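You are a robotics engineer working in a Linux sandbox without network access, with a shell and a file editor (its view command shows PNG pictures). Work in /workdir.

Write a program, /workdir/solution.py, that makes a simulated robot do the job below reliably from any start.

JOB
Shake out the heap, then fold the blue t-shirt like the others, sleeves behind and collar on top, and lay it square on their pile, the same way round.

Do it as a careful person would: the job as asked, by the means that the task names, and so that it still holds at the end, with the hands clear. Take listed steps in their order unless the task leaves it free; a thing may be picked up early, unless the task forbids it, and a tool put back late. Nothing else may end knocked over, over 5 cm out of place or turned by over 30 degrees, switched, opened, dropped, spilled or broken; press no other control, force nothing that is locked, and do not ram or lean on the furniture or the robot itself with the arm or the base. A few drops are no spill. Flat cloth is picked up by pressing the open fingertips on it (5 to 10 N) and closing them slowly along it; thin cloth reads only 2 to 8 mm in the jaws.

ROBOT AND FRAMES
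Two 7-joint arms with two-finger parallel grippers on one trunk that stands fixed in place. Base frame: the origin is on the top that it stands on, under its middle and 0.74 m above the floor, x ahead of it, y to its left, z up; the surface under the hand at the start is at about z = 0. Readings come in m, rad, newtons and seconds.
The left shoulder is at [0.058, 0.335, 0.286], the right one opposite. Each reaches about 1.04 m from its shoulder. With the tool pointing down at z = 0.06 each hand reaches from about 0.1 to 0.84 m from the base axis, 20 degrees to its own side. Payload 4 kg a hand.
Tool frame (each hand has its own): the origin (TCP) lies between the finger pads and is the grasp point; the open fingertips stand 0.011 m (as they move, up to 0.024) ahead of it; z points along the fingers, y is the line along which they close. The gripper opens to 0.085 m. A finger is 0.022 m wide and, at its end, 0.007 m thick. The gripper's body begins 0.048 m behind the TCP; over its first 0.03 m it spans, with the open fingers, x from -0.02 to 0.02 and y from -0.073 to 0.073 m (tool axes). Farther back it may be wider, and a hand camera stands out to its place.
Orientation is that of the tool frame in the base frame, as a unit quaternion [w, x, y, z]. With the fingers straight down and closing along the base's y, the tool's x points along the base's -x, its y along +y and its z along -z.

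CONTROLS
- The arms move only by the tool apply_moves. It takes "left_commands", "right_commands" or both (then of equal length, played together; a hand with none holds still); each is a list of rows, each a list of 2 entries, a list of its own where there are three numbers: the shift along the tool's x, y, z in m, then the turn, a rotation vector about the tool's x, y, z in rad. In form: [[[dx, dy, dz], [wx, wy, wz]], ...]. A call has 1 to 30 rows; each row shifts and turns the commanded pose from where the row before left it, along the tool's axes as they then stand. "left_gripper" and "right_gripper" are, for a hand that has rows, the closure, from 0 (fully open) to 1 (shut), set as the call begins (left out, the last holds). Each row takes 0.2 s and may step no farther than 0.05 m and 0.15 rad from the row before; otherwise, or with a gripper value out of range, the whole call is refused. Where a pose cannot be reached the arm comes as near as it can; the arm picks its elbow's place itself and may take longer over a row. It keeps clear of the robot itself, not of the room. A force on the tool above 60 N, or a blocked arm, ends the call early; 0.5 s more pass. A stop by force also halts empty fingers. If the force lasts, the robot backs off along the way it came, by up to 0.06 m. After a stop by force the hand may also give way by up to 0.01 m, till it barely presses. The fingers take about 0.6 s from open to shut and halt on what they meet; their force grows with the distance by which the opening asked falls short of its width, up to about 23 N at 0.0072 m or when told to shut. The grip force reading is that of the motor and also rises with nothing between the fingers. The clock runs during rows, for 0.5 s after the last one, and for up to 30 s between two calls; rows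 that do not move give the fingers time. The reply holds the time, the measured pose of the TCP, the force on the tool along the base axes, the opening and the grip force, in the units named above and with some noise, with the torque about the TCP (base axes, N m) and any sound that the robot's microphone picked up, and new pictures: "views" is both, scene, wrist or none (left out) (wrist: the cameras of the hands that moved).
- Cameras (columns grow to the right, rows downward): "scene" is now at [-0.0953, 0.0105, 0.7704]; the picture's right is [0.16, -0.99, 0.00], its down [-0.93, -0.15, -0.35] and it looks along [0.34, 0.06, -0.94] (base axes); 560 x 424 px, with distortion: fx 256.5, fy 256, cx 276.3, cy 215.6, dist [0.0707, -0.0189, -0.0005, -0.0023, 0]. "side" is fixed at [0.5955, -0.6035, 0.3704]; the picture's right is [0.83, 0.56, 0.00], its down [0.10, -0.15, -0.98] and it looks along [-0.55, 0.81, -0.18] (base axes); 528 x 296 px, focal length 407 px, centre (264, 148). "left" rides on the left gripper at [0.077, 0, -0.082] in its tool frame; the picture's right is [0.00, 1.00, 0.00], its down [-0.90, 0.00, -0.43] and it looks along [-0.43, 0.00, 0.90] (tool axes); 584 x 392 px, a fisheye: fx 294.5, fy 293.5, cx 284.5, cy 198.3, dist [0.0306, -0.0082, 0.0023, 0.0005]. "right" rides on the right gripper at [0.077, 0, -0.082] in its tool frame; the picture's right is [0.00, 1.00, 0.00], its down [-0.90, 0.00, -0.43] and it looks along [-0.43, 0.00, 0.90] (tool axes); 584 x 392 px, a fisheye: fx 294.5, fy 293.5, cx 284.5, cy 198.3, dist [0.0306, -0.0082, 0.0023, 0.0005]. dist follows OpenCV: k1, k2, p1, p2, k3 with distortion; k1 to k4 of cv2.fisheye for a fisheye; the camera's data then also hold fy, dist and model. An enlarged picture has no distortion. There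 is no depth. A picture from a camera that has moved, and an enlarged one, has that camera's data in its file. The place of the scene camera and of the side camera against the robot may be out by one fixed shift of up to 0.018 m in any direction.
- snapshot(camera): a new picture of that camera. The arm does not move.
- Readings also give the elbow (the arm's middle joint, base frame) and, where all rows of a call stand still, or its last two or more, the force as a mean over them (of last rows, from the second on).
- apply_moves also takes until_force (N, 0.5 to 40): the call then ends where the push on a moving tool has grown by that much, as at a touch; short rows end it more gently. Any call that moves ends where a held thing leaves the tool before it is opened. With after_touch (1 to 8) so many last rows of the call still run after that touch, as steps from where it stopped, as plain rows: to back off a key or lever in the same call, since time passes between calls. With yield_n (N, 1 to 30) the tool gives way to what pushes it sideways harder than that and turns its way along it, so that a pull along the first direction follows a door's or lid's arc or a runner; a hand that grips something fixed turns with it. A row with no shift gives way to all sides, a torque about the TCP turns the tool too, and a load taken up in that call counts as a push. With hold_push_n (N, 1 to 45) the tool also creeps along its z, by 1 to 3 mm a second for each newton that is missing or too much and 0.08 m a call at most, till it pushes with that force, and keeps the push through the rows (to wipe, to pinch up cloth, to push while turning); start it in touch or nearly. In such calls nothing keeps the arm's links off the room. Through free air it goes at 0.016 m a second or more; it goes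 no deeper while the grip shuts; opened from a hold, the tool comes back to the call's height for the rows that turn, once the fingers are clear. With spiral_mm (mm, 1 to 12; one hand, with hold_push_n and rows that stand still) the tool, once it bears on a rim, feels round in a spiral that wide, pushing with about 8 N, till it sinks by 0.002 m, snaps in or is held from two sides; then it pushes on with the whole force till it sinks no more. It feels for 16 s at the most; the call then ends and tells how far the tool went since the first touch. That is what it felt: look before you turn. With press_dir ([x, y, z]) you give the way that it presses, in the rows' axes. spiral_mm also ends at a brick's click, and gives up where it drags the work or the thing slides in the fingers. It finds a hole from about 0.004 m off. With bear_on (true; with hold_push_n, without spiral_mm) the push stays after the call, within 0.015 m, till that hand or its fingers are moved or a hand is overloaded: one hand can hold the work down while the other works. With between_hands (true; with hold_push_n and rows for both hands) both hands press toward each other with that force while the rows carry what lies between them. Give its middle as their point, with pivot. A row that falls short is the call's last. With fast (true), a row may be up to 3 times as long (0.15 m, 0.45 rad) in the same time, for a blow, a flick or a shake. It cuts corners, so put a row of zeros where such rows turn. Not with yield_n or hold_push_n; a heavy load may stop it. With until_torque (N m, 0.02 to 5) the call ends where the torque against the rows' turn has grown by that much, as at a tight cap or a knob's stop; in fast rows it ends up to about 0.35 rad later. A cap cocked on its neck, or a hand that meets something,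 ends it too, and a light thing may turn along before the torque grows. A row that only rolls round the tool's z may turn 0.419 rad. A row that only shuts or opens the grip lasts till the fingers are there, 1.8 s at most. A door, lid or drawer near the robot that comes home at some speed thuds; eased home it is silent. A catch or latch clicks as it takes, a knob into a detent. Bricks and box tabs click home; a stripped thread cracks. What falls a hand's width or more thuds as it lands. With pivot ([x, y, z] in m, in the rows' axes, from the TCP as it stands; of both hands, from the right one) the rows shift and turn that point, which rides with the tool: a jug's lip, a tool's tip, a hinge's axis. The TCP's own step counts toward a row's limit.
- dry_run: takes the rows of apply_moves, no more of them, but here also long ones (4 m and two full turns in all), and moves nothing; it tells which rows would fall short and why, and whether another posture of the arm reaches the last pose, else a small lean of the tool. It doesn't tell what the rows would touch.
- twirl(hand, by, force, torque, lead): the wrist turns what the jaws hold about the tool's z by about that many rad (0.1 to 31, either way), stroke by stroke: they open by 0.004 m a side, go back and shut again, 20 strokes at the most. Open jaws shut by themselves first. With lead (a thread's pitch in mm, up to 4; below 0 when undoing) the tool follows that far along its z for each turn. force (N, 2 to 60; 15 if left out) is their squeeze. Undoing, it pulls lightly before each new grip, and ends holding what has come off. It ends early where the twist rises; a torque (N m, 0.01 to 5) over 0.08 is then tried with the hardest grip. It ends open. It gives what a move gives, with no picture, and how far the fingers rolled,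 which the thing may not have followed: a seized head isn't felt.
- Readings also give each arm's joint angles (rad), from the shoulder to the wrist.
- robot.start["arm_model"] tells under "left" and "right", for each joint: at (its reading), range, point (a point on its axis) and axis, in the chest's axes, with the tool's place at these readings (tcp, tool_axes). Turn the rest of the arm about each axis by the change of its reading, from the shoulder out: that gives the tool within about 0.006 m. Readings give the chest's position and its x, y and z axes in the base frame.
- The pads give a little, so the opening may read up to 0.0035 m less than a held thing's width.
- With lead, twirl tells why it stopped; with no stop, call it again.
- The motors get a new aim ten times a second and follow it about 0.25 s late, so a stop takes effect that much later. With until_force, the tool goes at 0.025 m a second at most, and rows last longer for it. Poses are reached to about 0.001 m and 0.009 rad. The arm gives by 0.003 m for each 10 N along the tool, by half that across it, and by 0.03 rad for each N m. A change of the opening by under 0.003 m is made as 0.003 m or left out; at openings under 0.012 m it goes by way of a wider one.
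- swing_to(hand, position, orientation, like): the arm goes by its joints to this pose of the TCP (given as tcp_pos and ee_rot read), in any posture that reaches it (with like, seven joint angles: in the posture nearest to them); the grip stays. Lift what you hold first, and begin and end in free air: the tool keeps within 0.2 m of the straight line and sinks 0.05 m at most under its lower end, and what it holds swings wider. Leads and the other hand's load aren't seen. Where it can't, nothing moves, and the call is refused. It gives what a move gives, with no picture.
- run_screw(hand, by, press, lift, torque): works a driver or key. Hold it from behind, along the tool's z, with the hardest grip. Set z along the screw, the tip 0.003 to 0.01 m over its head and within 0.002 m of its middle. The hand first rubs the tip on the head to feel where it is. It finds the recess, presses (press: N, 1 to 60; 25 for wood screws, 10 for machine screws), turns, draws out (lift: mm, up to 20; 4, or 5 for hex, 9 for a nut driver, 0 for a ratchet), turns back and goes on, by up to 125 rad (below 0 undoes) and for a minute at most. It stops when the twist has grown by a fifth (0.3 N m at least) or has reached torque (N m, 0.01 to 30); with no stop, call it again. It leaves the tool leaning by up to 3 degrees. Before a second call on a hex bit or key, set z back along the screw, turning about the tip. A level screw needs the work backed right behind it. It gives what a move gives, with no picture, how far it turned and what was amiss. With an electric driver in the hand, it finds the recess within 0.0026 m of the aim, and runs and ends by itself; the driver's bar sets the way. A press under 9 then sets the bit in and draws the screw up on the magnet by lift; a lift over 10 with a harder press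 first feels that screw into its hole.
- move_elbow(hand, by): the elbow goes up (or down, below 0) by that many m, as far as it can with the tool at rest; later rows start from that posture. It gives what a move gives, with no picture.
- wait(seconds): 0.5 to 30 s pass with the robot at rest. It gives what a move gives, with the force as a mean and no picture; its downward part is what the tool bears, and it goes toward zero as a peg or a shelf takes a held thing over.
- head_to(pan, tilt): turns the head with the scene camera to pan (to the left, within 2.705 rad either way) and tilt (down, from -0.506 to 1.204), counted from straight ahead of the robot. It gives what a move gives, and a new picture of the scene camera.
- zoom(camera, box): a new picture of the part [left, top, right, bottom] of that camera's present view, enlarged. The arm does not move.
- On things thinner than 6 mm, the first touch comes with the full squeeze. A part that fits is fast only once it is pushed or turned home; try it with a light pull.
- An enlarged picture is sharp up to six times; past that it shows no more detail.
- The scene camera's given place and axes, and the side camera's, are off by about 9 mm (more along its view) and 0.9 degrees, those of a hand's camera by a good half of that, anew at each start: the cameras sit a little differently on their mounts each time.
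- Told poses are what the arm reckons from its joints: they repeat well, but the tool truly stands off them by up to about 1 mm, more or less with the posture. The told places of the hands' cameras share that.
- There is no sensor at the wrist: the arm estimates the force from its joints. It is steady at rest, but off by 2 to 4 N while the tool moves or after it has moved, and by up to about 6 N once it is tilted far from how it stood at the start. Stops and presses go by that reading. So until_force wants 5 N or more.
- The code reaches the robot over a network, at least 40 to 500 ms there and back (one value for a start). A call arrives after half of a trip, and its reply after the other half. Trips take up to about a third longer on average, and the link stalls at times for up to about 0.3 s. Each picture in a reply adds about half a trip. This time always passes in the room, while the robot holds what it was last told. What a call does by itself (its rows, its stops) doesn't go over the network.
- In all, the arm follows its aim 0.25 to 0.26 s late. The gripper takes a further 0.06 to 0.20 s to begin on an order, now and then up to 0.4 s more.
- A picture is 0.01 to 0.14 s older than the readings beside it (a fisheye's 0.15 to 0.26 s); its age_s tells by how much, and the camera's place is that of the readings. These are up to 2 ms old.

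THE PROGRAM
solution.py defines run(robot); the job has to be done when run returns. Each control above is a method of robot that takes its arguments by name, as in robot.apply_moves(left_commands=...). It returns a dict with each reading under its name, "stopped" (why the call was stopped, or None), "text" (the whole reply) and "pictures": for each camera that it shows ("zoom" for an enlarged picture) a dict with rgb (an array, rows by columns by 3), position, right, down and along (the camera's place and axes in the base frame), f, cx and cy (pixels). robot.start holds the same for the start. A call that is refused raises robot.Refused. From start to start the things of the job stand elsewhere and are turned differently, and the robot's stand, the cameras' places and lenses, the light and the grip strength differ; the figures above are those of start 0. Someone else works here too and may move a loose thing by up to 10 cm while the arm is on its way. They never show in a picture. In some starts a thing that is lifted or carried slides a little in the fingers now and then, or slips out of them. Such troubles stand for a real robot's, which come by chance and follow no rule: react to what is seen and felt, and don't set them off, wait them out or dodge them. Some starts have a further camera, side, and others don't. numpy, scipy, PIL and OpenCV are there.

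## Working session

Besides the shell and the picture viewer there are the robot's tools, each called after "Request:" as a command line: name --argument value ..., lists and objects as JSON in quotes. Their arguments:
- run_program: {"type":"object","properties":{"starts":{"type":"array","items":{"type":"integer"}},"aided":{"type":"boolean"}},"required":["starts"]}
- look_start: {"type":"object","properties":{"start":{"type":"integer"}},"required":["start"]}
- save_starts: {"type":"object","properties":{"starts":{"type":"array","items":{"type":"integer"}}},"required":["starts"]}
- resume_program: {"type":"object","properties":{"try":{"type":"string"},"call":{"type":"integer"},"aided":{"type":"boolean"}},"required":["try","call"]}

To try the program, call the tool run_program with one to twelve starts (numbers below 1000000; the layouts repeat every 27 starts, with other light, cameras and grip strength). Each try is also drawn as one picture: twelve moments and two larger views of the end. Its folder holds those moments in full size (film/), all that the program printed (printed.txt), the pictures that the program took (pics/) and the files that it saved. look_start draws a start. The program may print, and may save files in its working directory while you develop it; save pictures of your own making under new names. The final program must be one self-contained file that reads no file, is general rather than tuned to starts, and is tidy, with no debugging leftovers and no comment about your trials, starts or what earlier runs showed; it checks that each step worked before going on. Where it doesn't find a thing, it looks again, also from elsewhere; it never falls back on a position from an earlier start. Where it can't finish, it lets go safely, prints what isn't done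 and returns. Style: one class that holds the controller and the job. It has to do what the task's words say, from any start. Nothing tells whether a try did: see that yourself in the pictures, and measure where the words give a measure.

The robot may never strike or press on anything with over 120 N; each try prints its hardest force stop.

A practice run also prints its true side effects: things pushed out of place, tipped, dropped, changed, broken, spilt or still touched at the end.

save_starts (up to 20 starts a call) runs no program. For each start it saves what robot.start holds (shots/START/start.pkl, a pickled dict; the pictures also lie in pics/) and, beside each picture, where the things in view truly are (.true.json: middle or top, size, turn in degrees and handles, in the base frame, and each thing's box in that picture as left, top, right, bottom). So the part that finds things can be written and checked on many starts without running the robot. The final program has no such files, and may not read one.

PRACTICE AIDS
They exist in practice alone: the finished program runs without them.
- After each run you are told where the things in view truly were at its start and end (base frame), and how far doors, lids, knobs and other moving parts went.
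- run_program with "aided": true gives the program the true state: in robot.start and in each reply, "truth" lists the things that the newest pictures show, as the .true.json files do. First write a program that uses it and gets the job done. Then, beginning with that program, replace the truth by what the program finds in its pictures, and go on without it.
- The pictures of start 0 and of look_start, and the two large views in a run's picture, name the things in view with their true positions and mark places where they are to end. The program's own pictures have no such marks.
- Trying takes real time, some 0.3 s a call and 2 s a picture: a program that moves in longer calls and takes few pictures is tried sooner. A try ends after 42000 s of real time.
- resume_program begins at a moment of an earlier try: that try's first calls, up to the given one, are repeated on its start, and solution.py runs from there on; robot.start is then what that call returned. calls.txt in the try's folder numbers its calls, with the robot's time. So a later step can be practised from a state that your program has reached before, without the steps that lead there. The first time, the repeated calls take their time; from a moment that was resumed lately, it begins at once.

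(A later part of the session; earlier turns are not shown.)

```bash
cd /workdir/dev; cat src/c_see.py src/d_room.py
```

```text
    # ---- Pictures ----

    def picture(self, camera, around=None):
        """A new picture, enlarged to what shows the points around, if any are given."""
        picture = dict(self.call("snapshot", camera=camera)["pictures"][camera], camera=camera)
        return picture if around is None else self.enlarged(picture, around)

    def enlarged(self, picture, around):
        pixels = self.project(picture, np.asarray(around, float))
        size = np.array(picture["rgb"].shape[1::-1])
        half = np.minimum((np.ptp(pixels, axis=0) / size).max(), 1) * size / 2
        middle = np.clip((pixels.min(0) + pixels.max(0)) / 2, half, size - half)
        reply = self.call("zoom", camera=picture["camera"], box=np.r_[middle - half, middle + half].astype(int).tolist())
        return dict(reply["pictures"]["zoom"], camera=picture["camera"])

    def in_camera(self, picture, points, mount):
        """Points in a camera's true axes. Its mount's error is a turn, an offset, and a shift against the robot."""
        turn, offset, shift = mount[picture["camera"]].reshape(3, 3)
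        axes = np.array([picture["right"], picture["down"], picture["along"]])
        return ((points - picture["position"] - shift) @ axes.T - offset) @ Rotation.from_rotvec(turn).as_matrix()

    def project(self, picture, points):
        x, y, z = np.moveaxis(self.in_camera(picture, points, self.mount), -1, 0)
        k = picture.get("dist", np.zeros(5))
        if picture.get("model") == "fisheye":
            angle = np.arctan2(np.hypot(x, y), z)
            scale = angle * np.polyval([*k[3::-1], 1], angle ** 2) / np.maximum(np.hypot(x, y), 1e-9)
            x, y, seen = x * scale, y * scale, angle < 1.2
        else:
            x, y = x / np.maximum(z, 1e-3), y / np.maximum(z, 1e-3)
            r2 = x * x + y * y
            scale, seen = np.polyval([k[4], k[1], k[0], 1], r2), r2 < 2.5
            x, y = (x * scale + 2 * k[2] * x * y + k[3] * (r2 + 2 * x * x),
                    y * scale + 2 * k[3] * x * y + k[2] * (r2 + 2 * y * y))
        pixels = np.stack([picture["f"] * x + picture["cx"], picture.get("fy", picture["f"]) * y + picture["cy"]], -1)
        return np.where(seen[..., None], pixels, -1e3)

    def sample(self, picture, points):
        """The colours that a picture shows at a grid of points, and where it shows them at all."""
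        pixels = self.project(picture, points).astype(np.float32)
        colours = cv2.remap(picture["rgb"].astype(np.float32), pixels, None, cv2.INTER_LINEAR, borderMode=cv2.BORDER_REPLICATE)
        return colours, np.all((pixels >= 0) & (pixels <= np.array(picture["rgb"].shape[1::-1]) - 1), -1)

    def top_view(self, picture, area, cell, height=0.0):
        """A picture laid on a level rectangle: its colours, where they are valid, and each cell's place."""
        steps = [np.arange(-half, half + cell / 2, cell) for half in area.half]
        places = area.centre + turned(np.stack(np.meshgrid(*steps), -1), area.angle)
        return *self.sample(picture, lifted(places, height)), places

    @staticmethod
    def blue(colours):
        red, green, blue = np.moveaxis(colours, -1, 0)
        return (blue > 1.35 * red + 8) & (green > 1.25 * red + 4)

    @staticmethod
    def yellow(colours):
        red, green, blue = np.moveaxis(colours, -1, 0)
        return (green > 1.55 * blue + 8) & (green > 0.72 * red) & (red > 60)

    @staticmethod
    def blob(mask):
        """The largest patch of a mask with its holes filled."""
        mask = cv2.morphologyEx(mask.astype(np.uint8), cv2.MORPH_OPEN, np.ones((3, 3), np.uint8))
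        contours = cv2.findContours(mask, cv2.RETR_EXTERNAL, cv2.CHAIN_APPROX_NONE)[0]
        largest = sorted(contours, key=cv2.contourArea)[-1:]
        return cv2.drawContours(np.zeros_like(mask), largest, -1, 1, cv2.FILLED) > 0

    # ---- Calibration: the table's grain must fall on the same places in all pictures ----

    def grain(self, picture, area, cell):
        colours, seen, places = self.top_view(picture, area, cell)
        light = np.log(colours.mean(-1) + 5)
        plain = seen & ~self.blue(colours) & ~self.yellow(colours) & (box_distance(self.table, places) < -0.01)
        plain &= np.abs(light - np.median(light[plain])) < 0.4
        plain &= (self.clearance(places, []) > 0.01) & (box_distance(self.basin, places) > 0.04)
        detail = cv2.GaussianBlur(light, (0, 0), 1.0) - cv2.GaussianBlur(light, (0, 0), 4.0)
        return np.clip(detail, -0.03, 0.03), cv2.erode(plain.astype(np.uint8), np.ones((11, 11), np.uint8)) > 0, places

    @staticmethod
    def matches(first, second, search, size=40):
        """Patches of one grain map found again in another: both places, and how sharply each way is told."""
        (detail, plain, places), (other, other_plain, _) = first, second
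        cell, found, sums = length(places[0, 1] - places[0, 0]), [], []
        for row, column in itertools.product(*(range(search, n - size - search, size // 2) for n in detail.shape)):
            patch = np.s_[row:row + size, column:column + size]
            if plain[patch].all() and other_plain[patch].all():
                window = other[row - search:row + size + search, column - search:column + size + search]
                sums.append(cv2.matchTemplate(window, detail[patch], cv2.TM_CCOEFF_NORMED))
                _, peak, _, (x, y) = cv2.minMaxLoc(sums[-1])
                if peak < 0.5 or not (0 < x < 2 * search and 0 < y < 2 * search):
                    continue
                slope = np.array(np.gradient(sums[-1][y - 1:y + 2, x - 1:x + 2]))[::-1, 1, 1]
                near = sums[-1][y - 1:y + 2, x - 1:x + 2]
                mixed = (near[0, 2] + near[2, 0] - near[0, 0] - near[2, 2]) / 4
                curve = np.array([[2 * peak - near[1, 0] - near[1, 2], mixed], [mixed, 2 * peak - near[0, 1] - near[2, 1]]])
                if np.linalg.eigvalsh(curve)[0] > 0.003:
                    shift = np.array([x, y]) - search + np.clip(np.linalg.solve(curve, slope), -1, 1)
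                    place = places[patch].mean((0, 1))
                    found.append((place, place + shift * cell, np.linalg.cholesky(curve).T))
        return found

    def on_table(self, picture, places, mount):
        """Where what was put at these places comes to lie under other mounts."""
        rays = self.in_camera(picture, lifted(places, 0), self.mount)
        frame = self.in_camera(picture, np.vstack([np.zeros(3), np.eye(3)]), mount)
        back = np.linalg.inv(frame[1:] - frame[0])
        eye, rays = -frame[0] @ back, rays @ back
        return eye[:2] - rays[:, :2] * eye[2] / rays[:, 2:]

    def calibrate(self, overviews, close_ups):
        """Fits the cameras' mounts; returns how many patches of grain agree with the fit."""
        area, cell = box((0.15, 0), 0, (0.6, 0.6)), 0.002
        spread = {camera: np.repeat([0.009, 0.006, 0.008] if camera == "scene" else [0.005, 0.003, 1e-5], 3)
                  for camera in self.mount}
        pictures = overviews + close_ups

        def mounts(values):
            return {camera: part * spread[camera] for camera, part in zip(spread, values.reshape(-1, 9))}

        def misfits(values):
            return np.concatenate([np.zeros((0, 2))] + [np.einsum("nij,nj->ni", sharpness, self.on_table(
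                one, here, mounts(values)) - self.on_table(other, there, mounts(values))) / (0.2 * cell)
                for one, other, here, there, sharpness in pairs])

        def residuals(values, tolerance):
            misfit = misfits(values)
            size = length(misfit)[:, None] / tolerance + 1e-9
            return np.r_[values, (misfit * np.sqrt(np.log1p(size ** 2)) / size).ravel()]

        values = np.zeros(9 * len(spread))
        for search, tolerances in ((24, (8, 3, 1.5)), (8, (2, 1))):
            maps, pairs = [self.grain(picture, area, cell) for picture in pictures], []
            for i, j in itertools.combinations(range(len(pictures)), 2):
                found = self.matches(maps[i], maps[j], search)
                if found:
                    pairs.append((pictures[i], pictures[j], *map(np.array, zip(*found))))
            for tolerance in tolerances:
                values = least_squares(residuals, values, args=(tolerance,), max_nfev=12).x
            agreeing = int((length(misfits(values)) < 1.5).sum())
            self.mount = mounts(values)
        return agreeing

    # ---- Finding the table, the basin and the pile ----

    @staticmethod
    def best_rectangle(score, places, seed, angles):
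        """The rectangle round the seed that holds the greatest sum of a score map."""
        cell, side = length(places[0, 1] - places[0, 0]), max(score.shape)
        centre = (seed - places[0, 0]) / cell
        best = (-np.inf,)
        for angle in angles:
            basis = turned(np.eye(2), angle).T
            upright = cv2.warpAffine(score.astype(np.float32), np.c_[basis, centre - basis.sum(1) * (side - 0.5)],
                                     (2 * side, 2 * side), flags=cv2.INTER_LINEAR | cv2.WARP_INVERSE_MAP)
            sums = cv2.integral(upright - 1e-3)
            low, high = np.full(2, side - 12), np.full(2, side + 12)
            for axis in (0, 1) * 3:
                table = sums if axis == 0 else sums.T
                run = table[high[1 - axis]] - table[low[1 - axis]]
                low[axis], high[axis] = run[:side].argmin(), side + run[side:].argmax()
                total = run[high[axis]] - run[low[axis]]
            if total > best[0]:
                best = (total, box(seed + turned((low + high) / 2 - side, angle) * cell, angle, (high - low) / 2 * cell))
        return best[1]

    def fit_rectangle(self, score, places, seed):
        rough = self.best_rectangle(score, places, seed, np.radians(np.arange(0, 90, 5)))
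        return self.best_rectangle(score, places, seed, rough.angle + np.radians(np.arange(-4, 4.1, 0.5)))

    def find_table(self, pictures):
        """The table top is the rectangle that is coloured like the ground round the robot's middle."""
        total = count = 0
        for picture in pictures:
            colours, seen, places = self.top_view(picture, box((0.1, 0), 0, (0.9, 0.9)), 0.006)
            shade = np.log(cv2.GaussianBlur(colours, (0, 0), 1.0) + 5)
            shade -= np.median(shade[seen & (length(places - (0.08, 0.03)) < 0.25)], 0)
            light = shade.mean(-1)
            unlike = np.hypot(np.minimum(light, 0) / 0.33, length(shade - light[..., None]) / 0.14)
            cloth = self.blue(colours) | self.yellow(colours)
            total, count = total + np.clip(2 - 2 * unlike, -1, 0.7) * (seen & ~cloth), count + seen
        return self.fit_rectangle(total / np.maximum(count, 1), places, np.array([0.15, 0.0]))

    def find_basin(self, picture, near, radius):
        """The basin's rim is four straight edges at its height. Returns how clear they are, and the basin."""
        def search(centre, reach, cell, angles):
            best, (long, short) = (-np.inf,), np.round((BASIN_HALF - 0.002) / cell).astype(int)
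            colours, seen, places = self.top_view(picture, box(centre, 0, (reach + 0.2,) * 2), cell, BASIN_HEIGHT)
            light, middle = np.log(colours.mean(-1) + 20), (len(seen) - 1) / 2
            free = seen & (box_distance(self.table, places) < 0.12) & ~self.blue(colours) & ~self.yellow(colours)
            layers = np.dstack([cv2.GaussianBlur(light, (0, 0), 0.8), free, light - np.median(light[free])])
            for angle in angles:
                warp = cv2.getRotationMatrix2D((middle, middle), np.degrees(angle), 1)
                light, free, pale = np.moveaxis(cv2.warpAffine(layers.astype(np.float32), warp, seen.shape), -1, 0)
                score = 0
                for axis, offset, run in ((1, long, short), (0, short, long)):
                    edge = np.abs(np.gradient(light, axis=axis)) - np.abs(np.gradient(light, axis=1 - axis))
                    edge = np.clip(edge, 0, 0.05) * free * (pale > -0.5)
                    edge = cv2.blur(edge, (int(1.7 * run) | 1, 3) if axis == 0 else (3, int(1.7 * run) | 1))
                    score = score + sum(np.log(np.roll(edge, sense * offset, axis) + 1e-3) for sense in (-1, 1))
                inside = np.abs(np.arange(len(seen)) - middle) * cell <= reach
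                row, column = np.unravel_index(np.where(np.outer(inside, inside), score, -np.inf).argmax(), seen.shape)
                if score[row, column] > best[0]:
                    best = (score[row, column], places.mean((0, 1)) + turned([column - middle, row - middle], angle) * cell, angle)
            return best

        _, centre, angle = search(near, radius, 0.004, np.radians(np.arange(0, 180, 3)))
        score, centre, angle = search(centre, 0.015, 0.002, angle + np.radians(np.arange(-3, 3.1, 0.5)))
        return np.exp(score / 4), box(centre, angle, BASIN_HALF, BASIN_HEIGHT)

    def find_pile(self, picture):
        """The pile's top as a rectangle whose angle points to its collar, or None."""
        colours, seen, places = self.top_view(picture, box((0, 0.1), 0, (0.7, 0.7)), 0.005, PILE_HEIGHT)
        top = self.blob(self.yellow(colours) & seen & (box_distance(self.table, places) < 0.01))
        if not 0.02 < top.sum() * 0.005 ** 2 < 0.07:
            return None
        seed = places[top].mean(0)
        colours, seen, places = self.top_view(picture, box(seed, 0, (0.18, 0.18)), 0.0015, PILE_HEIGHT)
        pile = self.fit_rectangle(2.0 * self.blob(self.yellow(colours) & seen) - 1, places, seed)
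        if pile.half[1] > pile.half[0]:
            pile = box(pile.centre, pile.angle + np.pi / 2, pile.half[::-1])
        light = np.log(self.top_view(picture, box(pile.centre, pile.angle, pile.half - (0.01, 0.03)), 0.001, PILE_HEIGHT)[0].mean(-1) + 5)
        seams = np.abs(cv2.GaussianBlur(light, (0, 0), 2) - cv2.GaussianBlur(light, (0, 0), 6)).mean(0)
        collar = pile.angle + np.pi * (seams[:32].mean() > seams[-32:].mean())
        return box(pile.centre + COLLAR_RISE / 2 * unit(collar), wrap(collar), pile.half + (COLLAR_RISE / 2, 0), PILE_HEIGHT)

    # ---- Finding the shirt ----

    def find_shirt(self, pictures, height=0.003):
        """The ground that the shirt covers in all of the pictures at once, or None."""
        covered, found = True, False
        for picture in pictures:
            colours, seen, places = self.top_view(picture, box(self.table.centre, 0, (0.78, 0.78)), CELL, height)
            yellow = self.yellow(colours) & (box_distance(self.pile, places) > 0.05) & (box_distance(self.table, places) < 0)
            cloth = (self.blue(colours) | yellow) & seen & (box_distance(self.table, places) < 0.05)
            cloth = self.blob(cv2.morphologyEx(cloth.astype(np.uint8), cv2.MORPH_CLOSE, np.ones((3, 3) if len(pictures) == 1 else (5, 5), np.uint8)))
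            covered, found = covered & (cloth | ~seen | (colours.mean(-1) < 45)), found | cloth
            printed = self.yellow(colours) & cloth
        mask = self.blob(covered & found).astype(np.uint8)
        if mask.sum() * CELL ** 2 < 0.04 * SHIRT_AREA:
            return None
        columns, rows = cv2.findContours(mask, cv2.RETR_EXTERNAL, cv2.CHAIN_APPROX_NONE)[0][0][:, 0].T
        outside, inside = (cv2.distanceTransform(part, cv2.DIST_L2, cv2.DIST_MASK_PRECISE) for part in (1 - mask, mask))
        return SimpleNamespace(
            mask=mask, places=places, points=places[mask > 0], rim=places[rows, columns],
            emblem=places[printed].mean(0) if printed.sum() * CELL ** 2 > 4e-4 else None,
            share=mask.sum() * CELL ** 2 / SHIRT_AREA, distance=(outside - inside + mask - 0.5) * CELL)

    @staticmethod
    def outside(shirt, points):
        """How far plane points lie outside the shirt, negative on it."""
        return map_coordinates(shirt.distance, np.moveaxis(points - shirt.places[0, 0], -1, 0)[::-1] / CELL, order=1, mode="nearest")

    def fit_shape(self, shirt, edge, guesses):
        """Fits points of an outline to the shirt's. Returns the misfit, and the frame at the hem's middle facing the collar."""
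        inner = edge * 0.8 + (0.03, 0)

        def misfit(pose):
            on_edge, within = (self.outside(shirt, pose[..., None, :2] + turned(part, pose[..., 2:])) for part in (edge, inner))
            return np.minimum(np.abs(on_edge), 0.02).mean(-1) + np.clip(within, 0, 0.02).mean(-1)

        best = guesses[misfit(guesses).argmin()]
        fit = minimize(misfit, best, method="Nelder-Mead", options=dict(
            initial_simplex=best + np.vstack([np.zeros(3), np.diag([0.01, 0.01, 0.05])]), xatol=3e-4, fatol=1e-5))
        return fit.fun, box(fit.x[:2], wrap(fit.x[2]), (0, 0))

    def fit_hem(self, shirt):
        edge, rim = along_edges(OUTLINE, 90), shirt.rim[::3]
        one, other = (rim[i] for i in np.nonzero(np.abs(length(rim[:, None] - rim) - HEM_WIDTH + 0.01) < 0.025))
        return self.fit_shape(shirt, edge[edge[:, 0] < 0.16], np.vstack([np.c_[(one + other) / 2, bearing(other - one) + np.pi / 2], np.zeros(3)]))

    def fit_front(self, shirt):
        """Fits the shirt as lying face up, with each side spread or tucked under. Its frame tells which sides are spread."""
        middle, fits = shirt.points.mean(0), []
        angles = bearing(shirt.emblem - middle) + np.arange(-0.8, 0.81, 0.08)
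        for spread in ((), (1,), (-1,), (1, -1)):
            left, right = (1 if side in spread else self.WIDTH / 2 for side in (1, -1))
            edge = along_edges(np.clip(OUTLINE, (0.012, -right), (1, left)), 120)
            guesses = np.c_[middle - turned(edge.mean(0), angles), angles]
            misfit, frame = self.fit_shape(shirt, edge[(np.abs(edge[:, 0] - 0.31) > 0.085) | (np.abs(edge[:, 1]) < 0.105)], guesses)
            frame.spread = spread
            fits.append((misfit, frame))
        return min(fits, key=lambda fit: fit[0])

    def flank(self, shirt, frame, side):
        """How far out a side of the shirt lies at the stations along it."""
        along, across = local(frame, shirt.points).T
        return np.array([(side * across[np.abs(along - station) < 0.01]).max(initial=0) for station in STATIONS])

    def has_moved(self, colour, before, after):
        """Whether a colour shows in new places; an arm can only hide it."""
        old, new = (colour(picture["rgb"].astype(np.float32)) for picture in (before, after))
        thing = self.blob(old)
        new &= after["rgb"].max(-1) > 0.6 * np.median(before["rgb"][thing].max(-1))
        new &= cv2.dilate(thing.astype(np.uint8), np.ones((41, 41), np.uint8)) > 0
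        new &= cv2.dilate((old | thing).astype(np.uint8), np.ones((5, 5), np.uint8)) == 0
        return self.blob(new).sum() > 25

    # ---- Room on the table ----

    def clearance(self, points, things):
        """How far plane points lie from the robot's feet and from the things."""
        gaps = [length(points - self.shoulder[hand][:2]) - 0.05 for hand in HANDS]
        gaps += [box_distance(thing, points) for thing in (box((0, 0), 0, (0.09, 0.05)), self.pile, *things)]
        return np.min(gaps, 0)

    def spots(self, outline, angles, basin):
        """For each angle the best place for a garment of this outline, as (room round it, place, angle), best first."""
        rim = along_edges(outline, 36)
        grid = np.mgrid[0.1:0.7:0.02, -0.4:0.4:0.02].reshape(2, -1).T
        grid = grid[box_distance(self.table, grid) < -0.12]
        found = []
        for angle in angles:
            offset = turned(rim.mean(0), angle)
            points = grid[:, None] + turned(rim, angle) - offset
            reach = np.array([length(points - self.shoulder[hand][:2]) for hand in HANDS])
            room = np.minimum(self.clearance(points, [basin]), -box_distance(self.table, points)).min(1)
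            ease = np.minimum(reach.min((0, 2)) - 0.13, 0.5 * (0.85 - reach.max((0, 2))))
            merit = np.minimum(room, ease) + 0.1 * (room + ease)
            merit[np.minimum(self.clearance(grid, []), box_distance(basin, grid)) < 0.1] = -1
            best = merit.argmax()
            found.append((min(room[best], ease[best]), grid[best] - offset, angle))
        return sorted(found, key=lambda spot: -spot[0])

    def room_with(self, basin):
        return np.mean([spot[0] for spot in self.spots(OUTLINE, np.radians(np.arange(0, 360, 30)), basin)[:6]])

    def basin_ways(self, heap):
        """Ways to slide the basin along an edge of the table, those that leave most room for the shirt first."""
        def free(basin):
            rim = along_edges(box_corners(basin), 60)
            return self.clearance(rim, []).min() > 0.025 and box_distance(basin, heap).min() > 0.01

        ways = []
        start = turned(self.basin.centre - self.table.centre, -self.table.angle)
        limit = self.table.half - 0.075
        square = self.basin.angle + wrap(4 * (self.table.angle - self.basin.angle)) / 4
        for axis, sense, turn in itertools.product((0, 1), (-1, 1), (0, -np.pi / 2, np.pi / 2)):
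            if limit[axis] - sense * start[axis] > 0.2:
                continue
            lane, forward = start.copy(), -np.sign(start[1 - axis]) * np.eye(2)[1 - axis]
            lane[axis] = sense * limit[axis]
            way, best = [self.basin], None
            for run in np.arange(0.03, 0.62, 0.03):
                place = lane + run * forward
                basin = box(self.table.centre + turned(place, self.table.angle), square + turn, BASIN_HALF, BASIN_HEIGHT)
                if np.any(np.abs(place) > limit + 1e-6) or not free(basin):
                    break
                way = way[:2] + [basin]
                best = way if run > 0.1 else None
            if best:
                ways.append((self.room_with(best[-1]) - 0.005 * abs(turn), best))
        return [way for _, way in sorted(ways, key=lambda entry: -entry[0])]

    def basin_plan(self, way, things):
        """The easiest plan for sliding the basin through these poses by the middle of one of its walls."""
        choices = []
        for hand, wall in itertools.product(HANDS, range(4)):
            outward = [basin.angle + wall * np.pi / 2 for basin in way]
            grips = [(basin.centre + (BASIN_HALF[wall % 2] - 0.005) * unit(angle), angle + np.pi / 2)
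                     for basin, angle in zip(way, outward)]
            if all(0.2 < length(place - self.shoulder[hand][:2]) < 0.75 for place, _ in grips):
                above = [waypoint(place, BASIN_HEIGHT + 0.05, yaw, FIXED) for place, yaw in (grips[0], grips[-1])]
                held = [waypoint(place, BASIN_HEIGHT - 0.024, yaw, FIXED) for place, yaw in grips]
                choices.append({hand: [above[0], *held, above[1]]})
        return self.easiest(self.drafts(choices), things) if choices else None
```

```bash
cd /workdir/dev; cat src/e_cloth.py src/f_job.py
```

```text
    # ---- Handling cloth ----

    @staticmethod
    def approach(place, yaw, floor=0.0, lean=(0, 0)):
        """Three waypoints down to the cloth."""
        return [waypoint(place, 0.15, yaw, CARRY, lean), waypoint(place, floor + 0.04, yaw, PINCH, lean),
                waypoint(place, floor + 0.008, yaw, PINCH, lean)]

    def set_down(self, place, yaw, ahead, lean, floor=0.0):
        """Three waypoints that tip the held pleat over ahead, and draw the fingers out from under it."""
        return [waypoint(place, floor + 0.012, yaw, PLACE, lean * ahead),
                waypoint(place + self.WIPE * ahead, floor + self.WIPE_RISE, yaw, PLACE, lean * ahead),
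                waypoint(place + self.WIPE * ahead, floor + 0.13, yaw, CARRY, lean * ahead / 2)]

    def holding(self, hands):
        return all(self.state[hand + "_finger_gap"] > 0.0012 for hand in hands)

    def pinch(self, plan, shirt, gap, sweep=(0, 0)):
        """Follows a plan down to the cloth, presses, and shuts the jaws while they sweep that far along it."""
        self.set_out(plan, gap=gap)
        if self.has_moved(self.blue, shirt.overview, self.follow(plan, 1, 2, views="scene")["pictures"]["scene"]):
            raise Setback("the shirt has been moved")
        self.follow(plan, 2, 3, step=0.02)
        press = dict(hold_push_n=7)
        self.move({hand: [] for hand in plan.hands}, rest=3, **press)
        self.move(self.shifted({hand: [np.r_[sweep, 0]] for hand in plan.hands}), step=0.006, gap=0, **press)
        if not self.holding(plan.hands):
            self.move({hand: [] for hand in plan.hands}, rest=2, **press)
        if not self.holding(plan.hands):
            raise Setback("the cloth was not caught")

    def let_go(self, plan, at, gap=0.02):
        """Opens the jaws at the waypoint where a set_down begins, and follows the plan to its end."""
        self.follow(plan, at, at + 1, step=0.015, gap=gap, rest=2)
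        self.follow(plan, at + 1, len(plan.keys) - 1)

    # ---- Shaking out ----

    def far_ends(self, shirt, slant):
        """Grips at the two ends of the shirt's longest extent, or of one at that slant to it."""
        middle = shirt.points.mean(0)
        one, other = np.unravel_index(length(shirt.rim[:, None] - shirt.rim).argmax(), (len(shirt.rim),) * 2)
        frame = box(middle, bearing(shirt.rim[one] - shirt.rim[other]) + slant, (0, 0))
        for _ in range(2):
            along, across = local(frame, shirt.points).T
            ends = placed(frame, [[end - sense * self.HEAP_INSET, across[sense * (end - along) < 0.014].mean()]
                                  for sense, end in ((1, along.max()), (-1, along.min()))])
            frame.angle = bearing(ends[0] - ends[1])
        return ends

    def hem_corners(self, shirt, frame):
        rim, grips = local(frame, shirt.rim), []
        for side in (1, -1):
            corner = rim[(rim @ (-1, side) - 10 * np.maximum(length(rim - OUTLINE[0] * (1, side)) - 0.05, 0)).argmax()]
            grips.append(corner + (0.017, -side * (self.HEM_GAP / 2 + 0.003)))
        return placed(frame, grips)

    def hang_up(self, shirt, grips, gap, freedom):
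        """Lifts the shirt by two places, draws it taut and shakes it."""
        span, choices = length(grips[0] - grips[1]), []
        for pair in (grips, grips[::-1]):
            line = bearing(pair[0] - pair[1])
            turn = wrap(np.pi / 2 - line)
            if abs(turn) < 1.9:
                yaws = {hand: line + np.pi * (hand == "left") if freedom is LOOSE else line + np.pi / 2 for hand in HANDS}
                choices.append({hand: self.approach(grip, yaws[hand]) + [waypoint(grip, 0.12, yaws[hand], CARRY), waypoint(
                    self.middle + (0, SIDE[hand] * span / 2), HANG_HEIGHT, yaws[hand] + turn, freedom, (0, 0.15 * SIDE[hand]))]
                    for hand, grip in zip(HANDS, pair)})
        plan = self.easiest(self.drafts(choices, back=False, flip=2 * np.pi if freedom is LOOSE else np.pi), [self.basin])
        self.pinch(plan, shirt, gap)
        self.follow(plan, 3, 5)
        if self.holding(HANDS):
            self.move(self.shifted({hand: [(0, SIDE[hand] * (0.5 - span) / 2, 0)] for hand in HANDS}), step=0.01, until_force=6)
        strokes = np.array([(0, 0, 0), *self.SHAKE * 2, (0, 0, 0), (0, 0, 0), (0, 0, 0)])
        self.travel(self.shifted({hand: strokes - (0, SIDE[hand] * self.SLACK, 0) for hand in HANDS}), step=0.145, fast=True)

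    def print_shows(self):
        """Whether the shirt, hanging by its hem, turns its front to the robot."""
        middle = np.mean([self.here(hand)[:3] for hand in HANDS], 0)
        across, down = np.meshgrid(np.arange(-0.08, 0.08, CELL), np.arange(0.17, 0.38, CELL))
        points = middle + np.stack([0 * down, across, -down], -1)
        colours, _ = self.sample(self.picture("scene"), points)
        return self.yellow(colours).sum() * CELL ** 2 > 3e-4

    def lay_out(self, spots, depth, freedom, lean):
        """Trails the hanging shirt down on the best of the spots: (handicap, held edge's place, its way, turn of the hands)."""
        now = {hand: self.here(hand) for hand in HANDS}
        span, drafts = length(now["left"][:2] - now["right"][:2]), []
        for handicap, place, ahead, turn in sorted(spots, key=lambda spot: spot[0])[:5]:
            routes = {}
            for hand in HANDS:
                offset, yaw = (0, SIDE[hand] * span / 2), now[hand][3] + turn
                end, first = place + turned(offset, turn), place - (depth + self.DRAG) * ahead
                route = [now[hand]] + [
                    waypoint(now[hand][:2] - offset + share * (first - now[hand][:2] + offset) + turned(offset, share * turn),
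                             HANG_HEIGHT + share * (depth + 0.04 - HANG_HEIGHT), now[hand][3] + share * turn, freedom)
                    for share in (1 / 3, 2 / 3, 1)]
                route += [waypoint(end - (depth + self.DRAG - 0.03) * ahead, depth - 0.02, yaw, freedom),
                          waypoint(end - 0.045 * ahead, 0.035, yaw, CARRY, 0.8 * lean * ahead), *self.set_down(end, yaw, ahead, lean)]
                routes[hand] = route + [self.parked(hand, route[-1])]
            drafts.append(self.draft(routes, True, handicap))
        plan = self.easiest(drafts, [self.basin])
        self.follow(plan, 0, 6)
        self.let_go(plan, 6)

    def shake_by_ends(self, shirt, slant):
        self.hang_up(shirt, self.far_ends(shirt, slant), self.HEAP_GAP, LOOSE)
        self.lay_out([(-600 * min(room, 0.05), place, -unit(angle), wrap(2 * angle) / 2) for room, place, angle in self.rough_spots],
                     0.31, LOOSE, self.LEAN)

    def shake_by_hem(self, shirt, frame):
        """Ends with the shirt face up, and with its collar pointing a way from which the hands can turn it to the pile."""
        self.hang_up(shirt, self.hem_corners(shirt, frame), self.HEM_GAP, CARRY)
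        front, spots = np.pi * self.print_shows(), []
        for room, place, angle in self.flat_spots:
            if abs(wrap(angle - front)) < 1.75:
                spots.append((60 * max(0.4 - angle, 0) + 300 * max(angle - 1.9, 0) - 600 * min(room, 0.04), place, -unit(angle), wrap(angle - front)))
        self.lay_out(spots, SHIRT_LENGTH - 0.02, CARRY, self.HEM_LEAN)

    # ---- Folding ----

    def tuck(self, shirt, frame, side):
        """Lifts the shirt by the ends of a crease till the side hangs free, and lays it back with that side trailing under."""
        crease = np.full(2, self.WIDTH / 2)
        if -side not in frame.spread:
            crease = self.WIDTH - np.polyval(np.polyfit(STATIONS, self.flank(shirt, frame, -side), 1), (0, SHIRT_LENGTH))
        line = box(placed(frame, (0, side * crease[0])), frame.angle + side * np.diff(crease)[0] / SHIRT_LENGTH, (0, 0))
        along, across = local(line, shirt.points).T
        on_line = along[np.abs(across + side * 0.004) < CELL]
        ends = placed(line, [(on_line.min() + self.TUCK_INSET, 0), (on_line.max() - self.TUCK_INSET, 0)])
        inward, height = unit(line.angle - side * np.pi / 2), np.clip((side * across).max() + self.TUCK_CLEAR, 0.08, 0.15)
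        gap, yaw, routes = self.TUCK_GAP, line.angle, []
        for grip, sense in zip(ends, (-1, 1)):
            held = grip + gap / 2 * inward + sense * self.TAUT * unit(line.angle)
            arc = [(0.8 * height, height, 0), (height + self.OVERSHOOT, height - 0.01, 0), (0.04, 0.035, 0.8)]
            routes.append(self.approach(grip, yaw)
                          + [waypoint(held + way * inward, up, yaw, CARRY, -lean * self.TUCK_LEAN * inward) for way, up, lean in arc]
                          + self.set_down(held + self.TUCK_END * inward, yaw, -inward, self.TUCK_LEAN))
        choices = [dict(zip(HANDS, pair)) for pair in (routes, routes[::-1]) if pair[0][0][1] > pair[1][0][1] - 0.12]
        plan = self.easiest(self.drafts(choices), [self.basin])
        self.pinch(plan, shirt, gap, gap / 2 * inward)
        self.follow(plan, 3, 5, step=self.TUCK_STEP)
        self.follow(plan, 5, 7, step=self.TUCK_STEP)
        self.let_go(plan, 7)

    def way_to_pile(self, start, facing):
        """Places and facings for the hanging shirt, between the mast and the left arm's column to the pile's collar end."""
        goal = placed(self.pile, (self.pile.half[0] + self.RUN_UP, 0))
        stops = [(*start, facing), (0.17, 0.14, 1.05), (0, 0.165, 1.2), (*goal, self.pile.angle)]
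        if goal[1] > 0.33:
            stops.insert(3, (-0.17, 0.29, (self.pile.angle + 0.9) / 2))
        return np.vstack([np.linspace(one, other, int(abs(one[2] - other[2]) / 0.5) + 2)[1:] for one, other in zip(stops, stops[1:])])

    def stacking_plan(self, middle, angle, half):
        """A plan for both hands from the strip's middle to the pile and back; also the waypoint where the trailing begins."""
        top, ahead = middle + 0.8 * self.FOLDED_LENGTH * unit(angle), -unit(self.pile.angle)
        end, way, routes = placed(self.pile, (self.FOLD_END - self.pile.half[0], 0)), self.way_to_pile(top, angle), {}
        for hand, side in SIDE.items():
            yaw, last_yaw = angle + np.pi / 2, self.pile.angle + np.pi / 2
            here, there = side * half * unit(yaw), side * half * unit(last_yaw)
            carried = [waypoint(stop[:2] + side * half * unit(stop[2] + np.pi / 2), self.CARRY_HEIGHT, stop[2] + np.pi / 2, HANG) for stop in way]
            routes[hand] = [
                *self.approach(middle + here, yaw, 0.004),
                waypoint(top + here, self.FOLDED_LENGTH, yaw, CARRY), waypoint(top + here, self.CARRY_HEIGHT, yaw, HANG), *carried,
                waypoint(way[-1, :2] + there, PILE_HEIGHT + self.FOLDED_LENGTH - self.DIP, last_yaw, HANG),
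                waypoint(end + there - 0.03 * ahead, PILE_HEIGHT + 0.04, last_yaw, CARRY, 0.8 * self.FOLD_LEAN * ahead),
                *self.set_down(end + there, last_yaw, ahead, self.FOLD_LEAN, PILE_HEIGHT + self.FOLD_FLOOR), *carried[-2::-1]]
        return self.easiest(self.drafts([routes]), [self.basin, self.pile]), 5 + len(way)

    def stack(self, shirt, frame):
        """Lifts the strip by its middle, so that it hangs in half, and trails it over the pile with the collar half on top."""
        left, right = (np.polyfit(STATIONS, side * self.flank(shirt, frame, side), 1) for side in (1, -1))
        slope, offset = (left + right) / 2
        frame = box(placed(frame, (0, offset)), frame.angle + slope, (0, 0))
        fold = local(frame, shirt.rim)[:, 0].max() - self.FOLDED_LENGTH
        plan, over = self.stacking_plan(placed(frame, (fold, 0)), frame.angle, np.polyval(left - right, fold) / 2 - self.FOLD_INSET)
        self.pinch(plan, shirt, self.FOLD_GAP, self.FOLD_SWEEP * self.FOLD_GAP * unit(frame.angle))
        self.follow(plan, 3, 5, step=0.03)
        self.follow(plan, 5, over, step=0.035)
        self.turn_head(self.pile_view)
        self.follow(plan, over, over + 3, step=0.025)
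        self.let_go(plan, over + 3, self.FOLD_OPEN)

    def squared(self, shirt, angle):
        """The rectangle that the folded shirt fills, facing about that way, with the collar's rise included."""
        near = box_distance(box(shirt.points.mean(0), 0, (0.3, 0.3)), shirt.places) < 0
        window = np.ix_(near.any(1), near.any(0))
        shape = self.best_rectangle(2.0 * shirt.mask[window] - 1, shirt.places[window], shirt.points.mean(0),
                                    angle + np.radians(np.arange(-14, 14.1, 1)))
        return box(placed(shape, (COLLAR_RISE / 2, 0)), shape.angle, shape.half + (COLLAR_RISE / 2, 0))

    HEAP_INSET, HEAP_GAP, HEM_GAP, HEM_LEAN = 0.015, 0.04, 0.026, 0.7
    LEAN, WIPE, WIPE_RISE, DRAG, SLACK = 0.5, 0.03, 0.025, 0.06, 0.006
    SHAKE = [(0.09, 0, -0.03), (0, 0, 0.015)]
    WIDTH, TUCK_GAP, TUCK_INSET, TUCK_CLEAR, TUCK_LEAN, TUCK_END, TUCK_STEP, OVERSHOOT, TAUT = 0.183, 0.026, 0.016, 0.015, 0.5, 0.005, 0.025, 0.01, 0.002
    FOLDED_LENGTH, FOLD_INSET, FOLD_GAP, FOLD_SWEEP, FOLD_END, FOLD_LEAN, FOLD_FLOOR, FOLD_OPEN = 0.222, 0.018, 0.04, 0.5, 0.018, 0.5, 0.006, 0.03
    CARRY_HEIGHT, RUN_UP, DIP = 0.29, 0.025, 0.03

    # ---- Looking ----

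    def turn_head(self, view):
        if view != self.view:
            self.call("head_to", **view)
            self.view = view
        return self.picture("scene")

    def close_ups(self, place, views):
        """Pictures of a place by both hand cameras, from one or two viewpoints each."""
        routes = {}
        for hand, side in SIDE.items():
            route = [waypoint(place + (0.06, 0.15 * side), 0.21, np.pi, CARRY),
                     waypoint(place + (0.12, 0.17 * side), 0.29, np.pi * (1 + 0.92 * side), CARRY)][:views]
            routes[hand] = [self.parked(hand, route[0]), *route, self.parked(hand, route[-1])]
        plan, pictures = self.easiest([self.draft(routes)], []), []
        for index in range(views):
            self.follow(plan, index, index + 1) if index else self.set_out(plan)
            self.call("wait", seconds=0.5)
            pictures += [self.picture(hand) for hand in HANDS]
        self.follow(plan, views, views + 1)
        return pictures

    def survey(self):
        """Finds the table, the pile and the basin, and fits the cameras' mounts."""
        self.park()
        overviews = [self.turn_head(FRONT_VIEW)]
        for pan in (2.0, -2.0, 1.0, -1.0, 2.7):
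            self.pile_view = dict(pan=pan, tilt=1.2)
            overviews.append(self.turn_head(self.pile_view))
            self.table = self.find_table(overviews)
            self.pile = self.find_pile(overviews[-1])
            if self.pile:
                break
        else:
            raise Unfinished("the pile of folded shirts is not to be seen")
        behind = self.enlarged(overviews[-1], lifted(np.vstack([box_corners(box(self.pile.centre, 0, (0.2, 0.2))), (0.1, 0)]), 0))
        front = self.turn_head(FRONT_VIEW)
        ahead = self.enlarged(front, lifted(np.array([[0.08, 0.3], [0.08, -0.3], [0.5, 0.42], [0.5, -0.42], [0.8, 0]]), 0))
        self.basin = self.find_basin(front, np.array([0.55, 0.0]), 0.25)[1]
        heap = self.find_shirt([front], 0.04)
        self.calibrate([ahead, behind], self.close_ups(heap.points.mean(0) if heap else np.array([0.25, 0.0]), 2))
        self.table, self.pile = self.find_table(overviews), self.find_pile(behind) or self.pile

    def look(self, view=FRONT_VIEW, height=0.003):
        """The shirt as it lies now. A heap's foot hides behind its top, so the hands look at it as well."""
        for _ in range(3):
            overview = self.turn_head(view)
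            shirt = self.find_shirt([overview], height)
            if shirt is None:
                continue
            pictures = [self.enlarged(overview, lifted(box_corners(box(
                (shirt.rim.min(0) + shirt.rim.max(0)) / 2, 0, np.ptp(shirt.rim, axis=0) / 2 + 0.02)), height))]
            if shirt.share < 0.35 and view is FRONT_VIEW and self.heaped:
                pictures += self.close_ups(shirt.points.mean(0), 1)
                if self.has_moved(self.blue, overview, self.picture("scene")):
                    continue
            shirt = self.find_shirt(pictures, height)
            if shirt:
                shirt.overview, shirt.picture = overview, pictures[0]
                return shirt
        raise Unfinished("the blue shirt is not to be seen")

    # ---- The job ----

    def slide_basin(self, way, plan):
        last = len(plan.keys) - 1
        self.set_out(plan, gap=0.05)
        self.follow(plan, 1, 2, step=0.03)
        self.move({hand: [] for hand in plan.hands}, rest=1, gap=0)
        if not self.holding(plan.hands):
            raise Setback("the basin's wall was not caught")
        self.follow(plan, 2, last - 2, step=0.03)
        self.basin = way[-1]
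        self.follow(plan, last - 2, last, gap=0.035, rest=3)

    def make_room(self):
        """Slides the basin along the table's edge, out of the way."""
        front = self.picture("scene")
        self.basin = self.find_basin(front, np.array([0.55, 0.0]), 0.25)[1]
        heap = self.find_shirt([front], 0.04)
        for way in self.basin_ways(heap.rim):
            plan = self.basin_plan(way, [box(heap.points.mean(0), 0, (0.08, 0.08), 0.115)])
            if plan and plan.strain < 4:
                self.slide_basin(way, plan)
                self.basin_way = way
                break
        angles = np.radians(np.arange(-172.5, 180, 15))
        self.flat_spots = self.spots(OUTLINE, angles, self.basin)
        half = np.array([[-0.02, 0.23], [0.04, 0.23], [0.1, 0.16], [0.31, 0.155]])
        self.rough_spots = self.spots(np.vstack([half, half[::-1] * (1, -1)]), angles[np.abs(np.sin(angles)) < 0.8], self.basin)
        self.middle = np.mean([place + SHIRT_LENGTH / 2 * unit(angle) for _, place, angle in self.flat_spots[:6]], 0)

    def restore_basin(self):
        way = [self.basin, *self.basin_way[-2::-1]]
        self.slide_basin(way, self.basin_plan(way, []))
```

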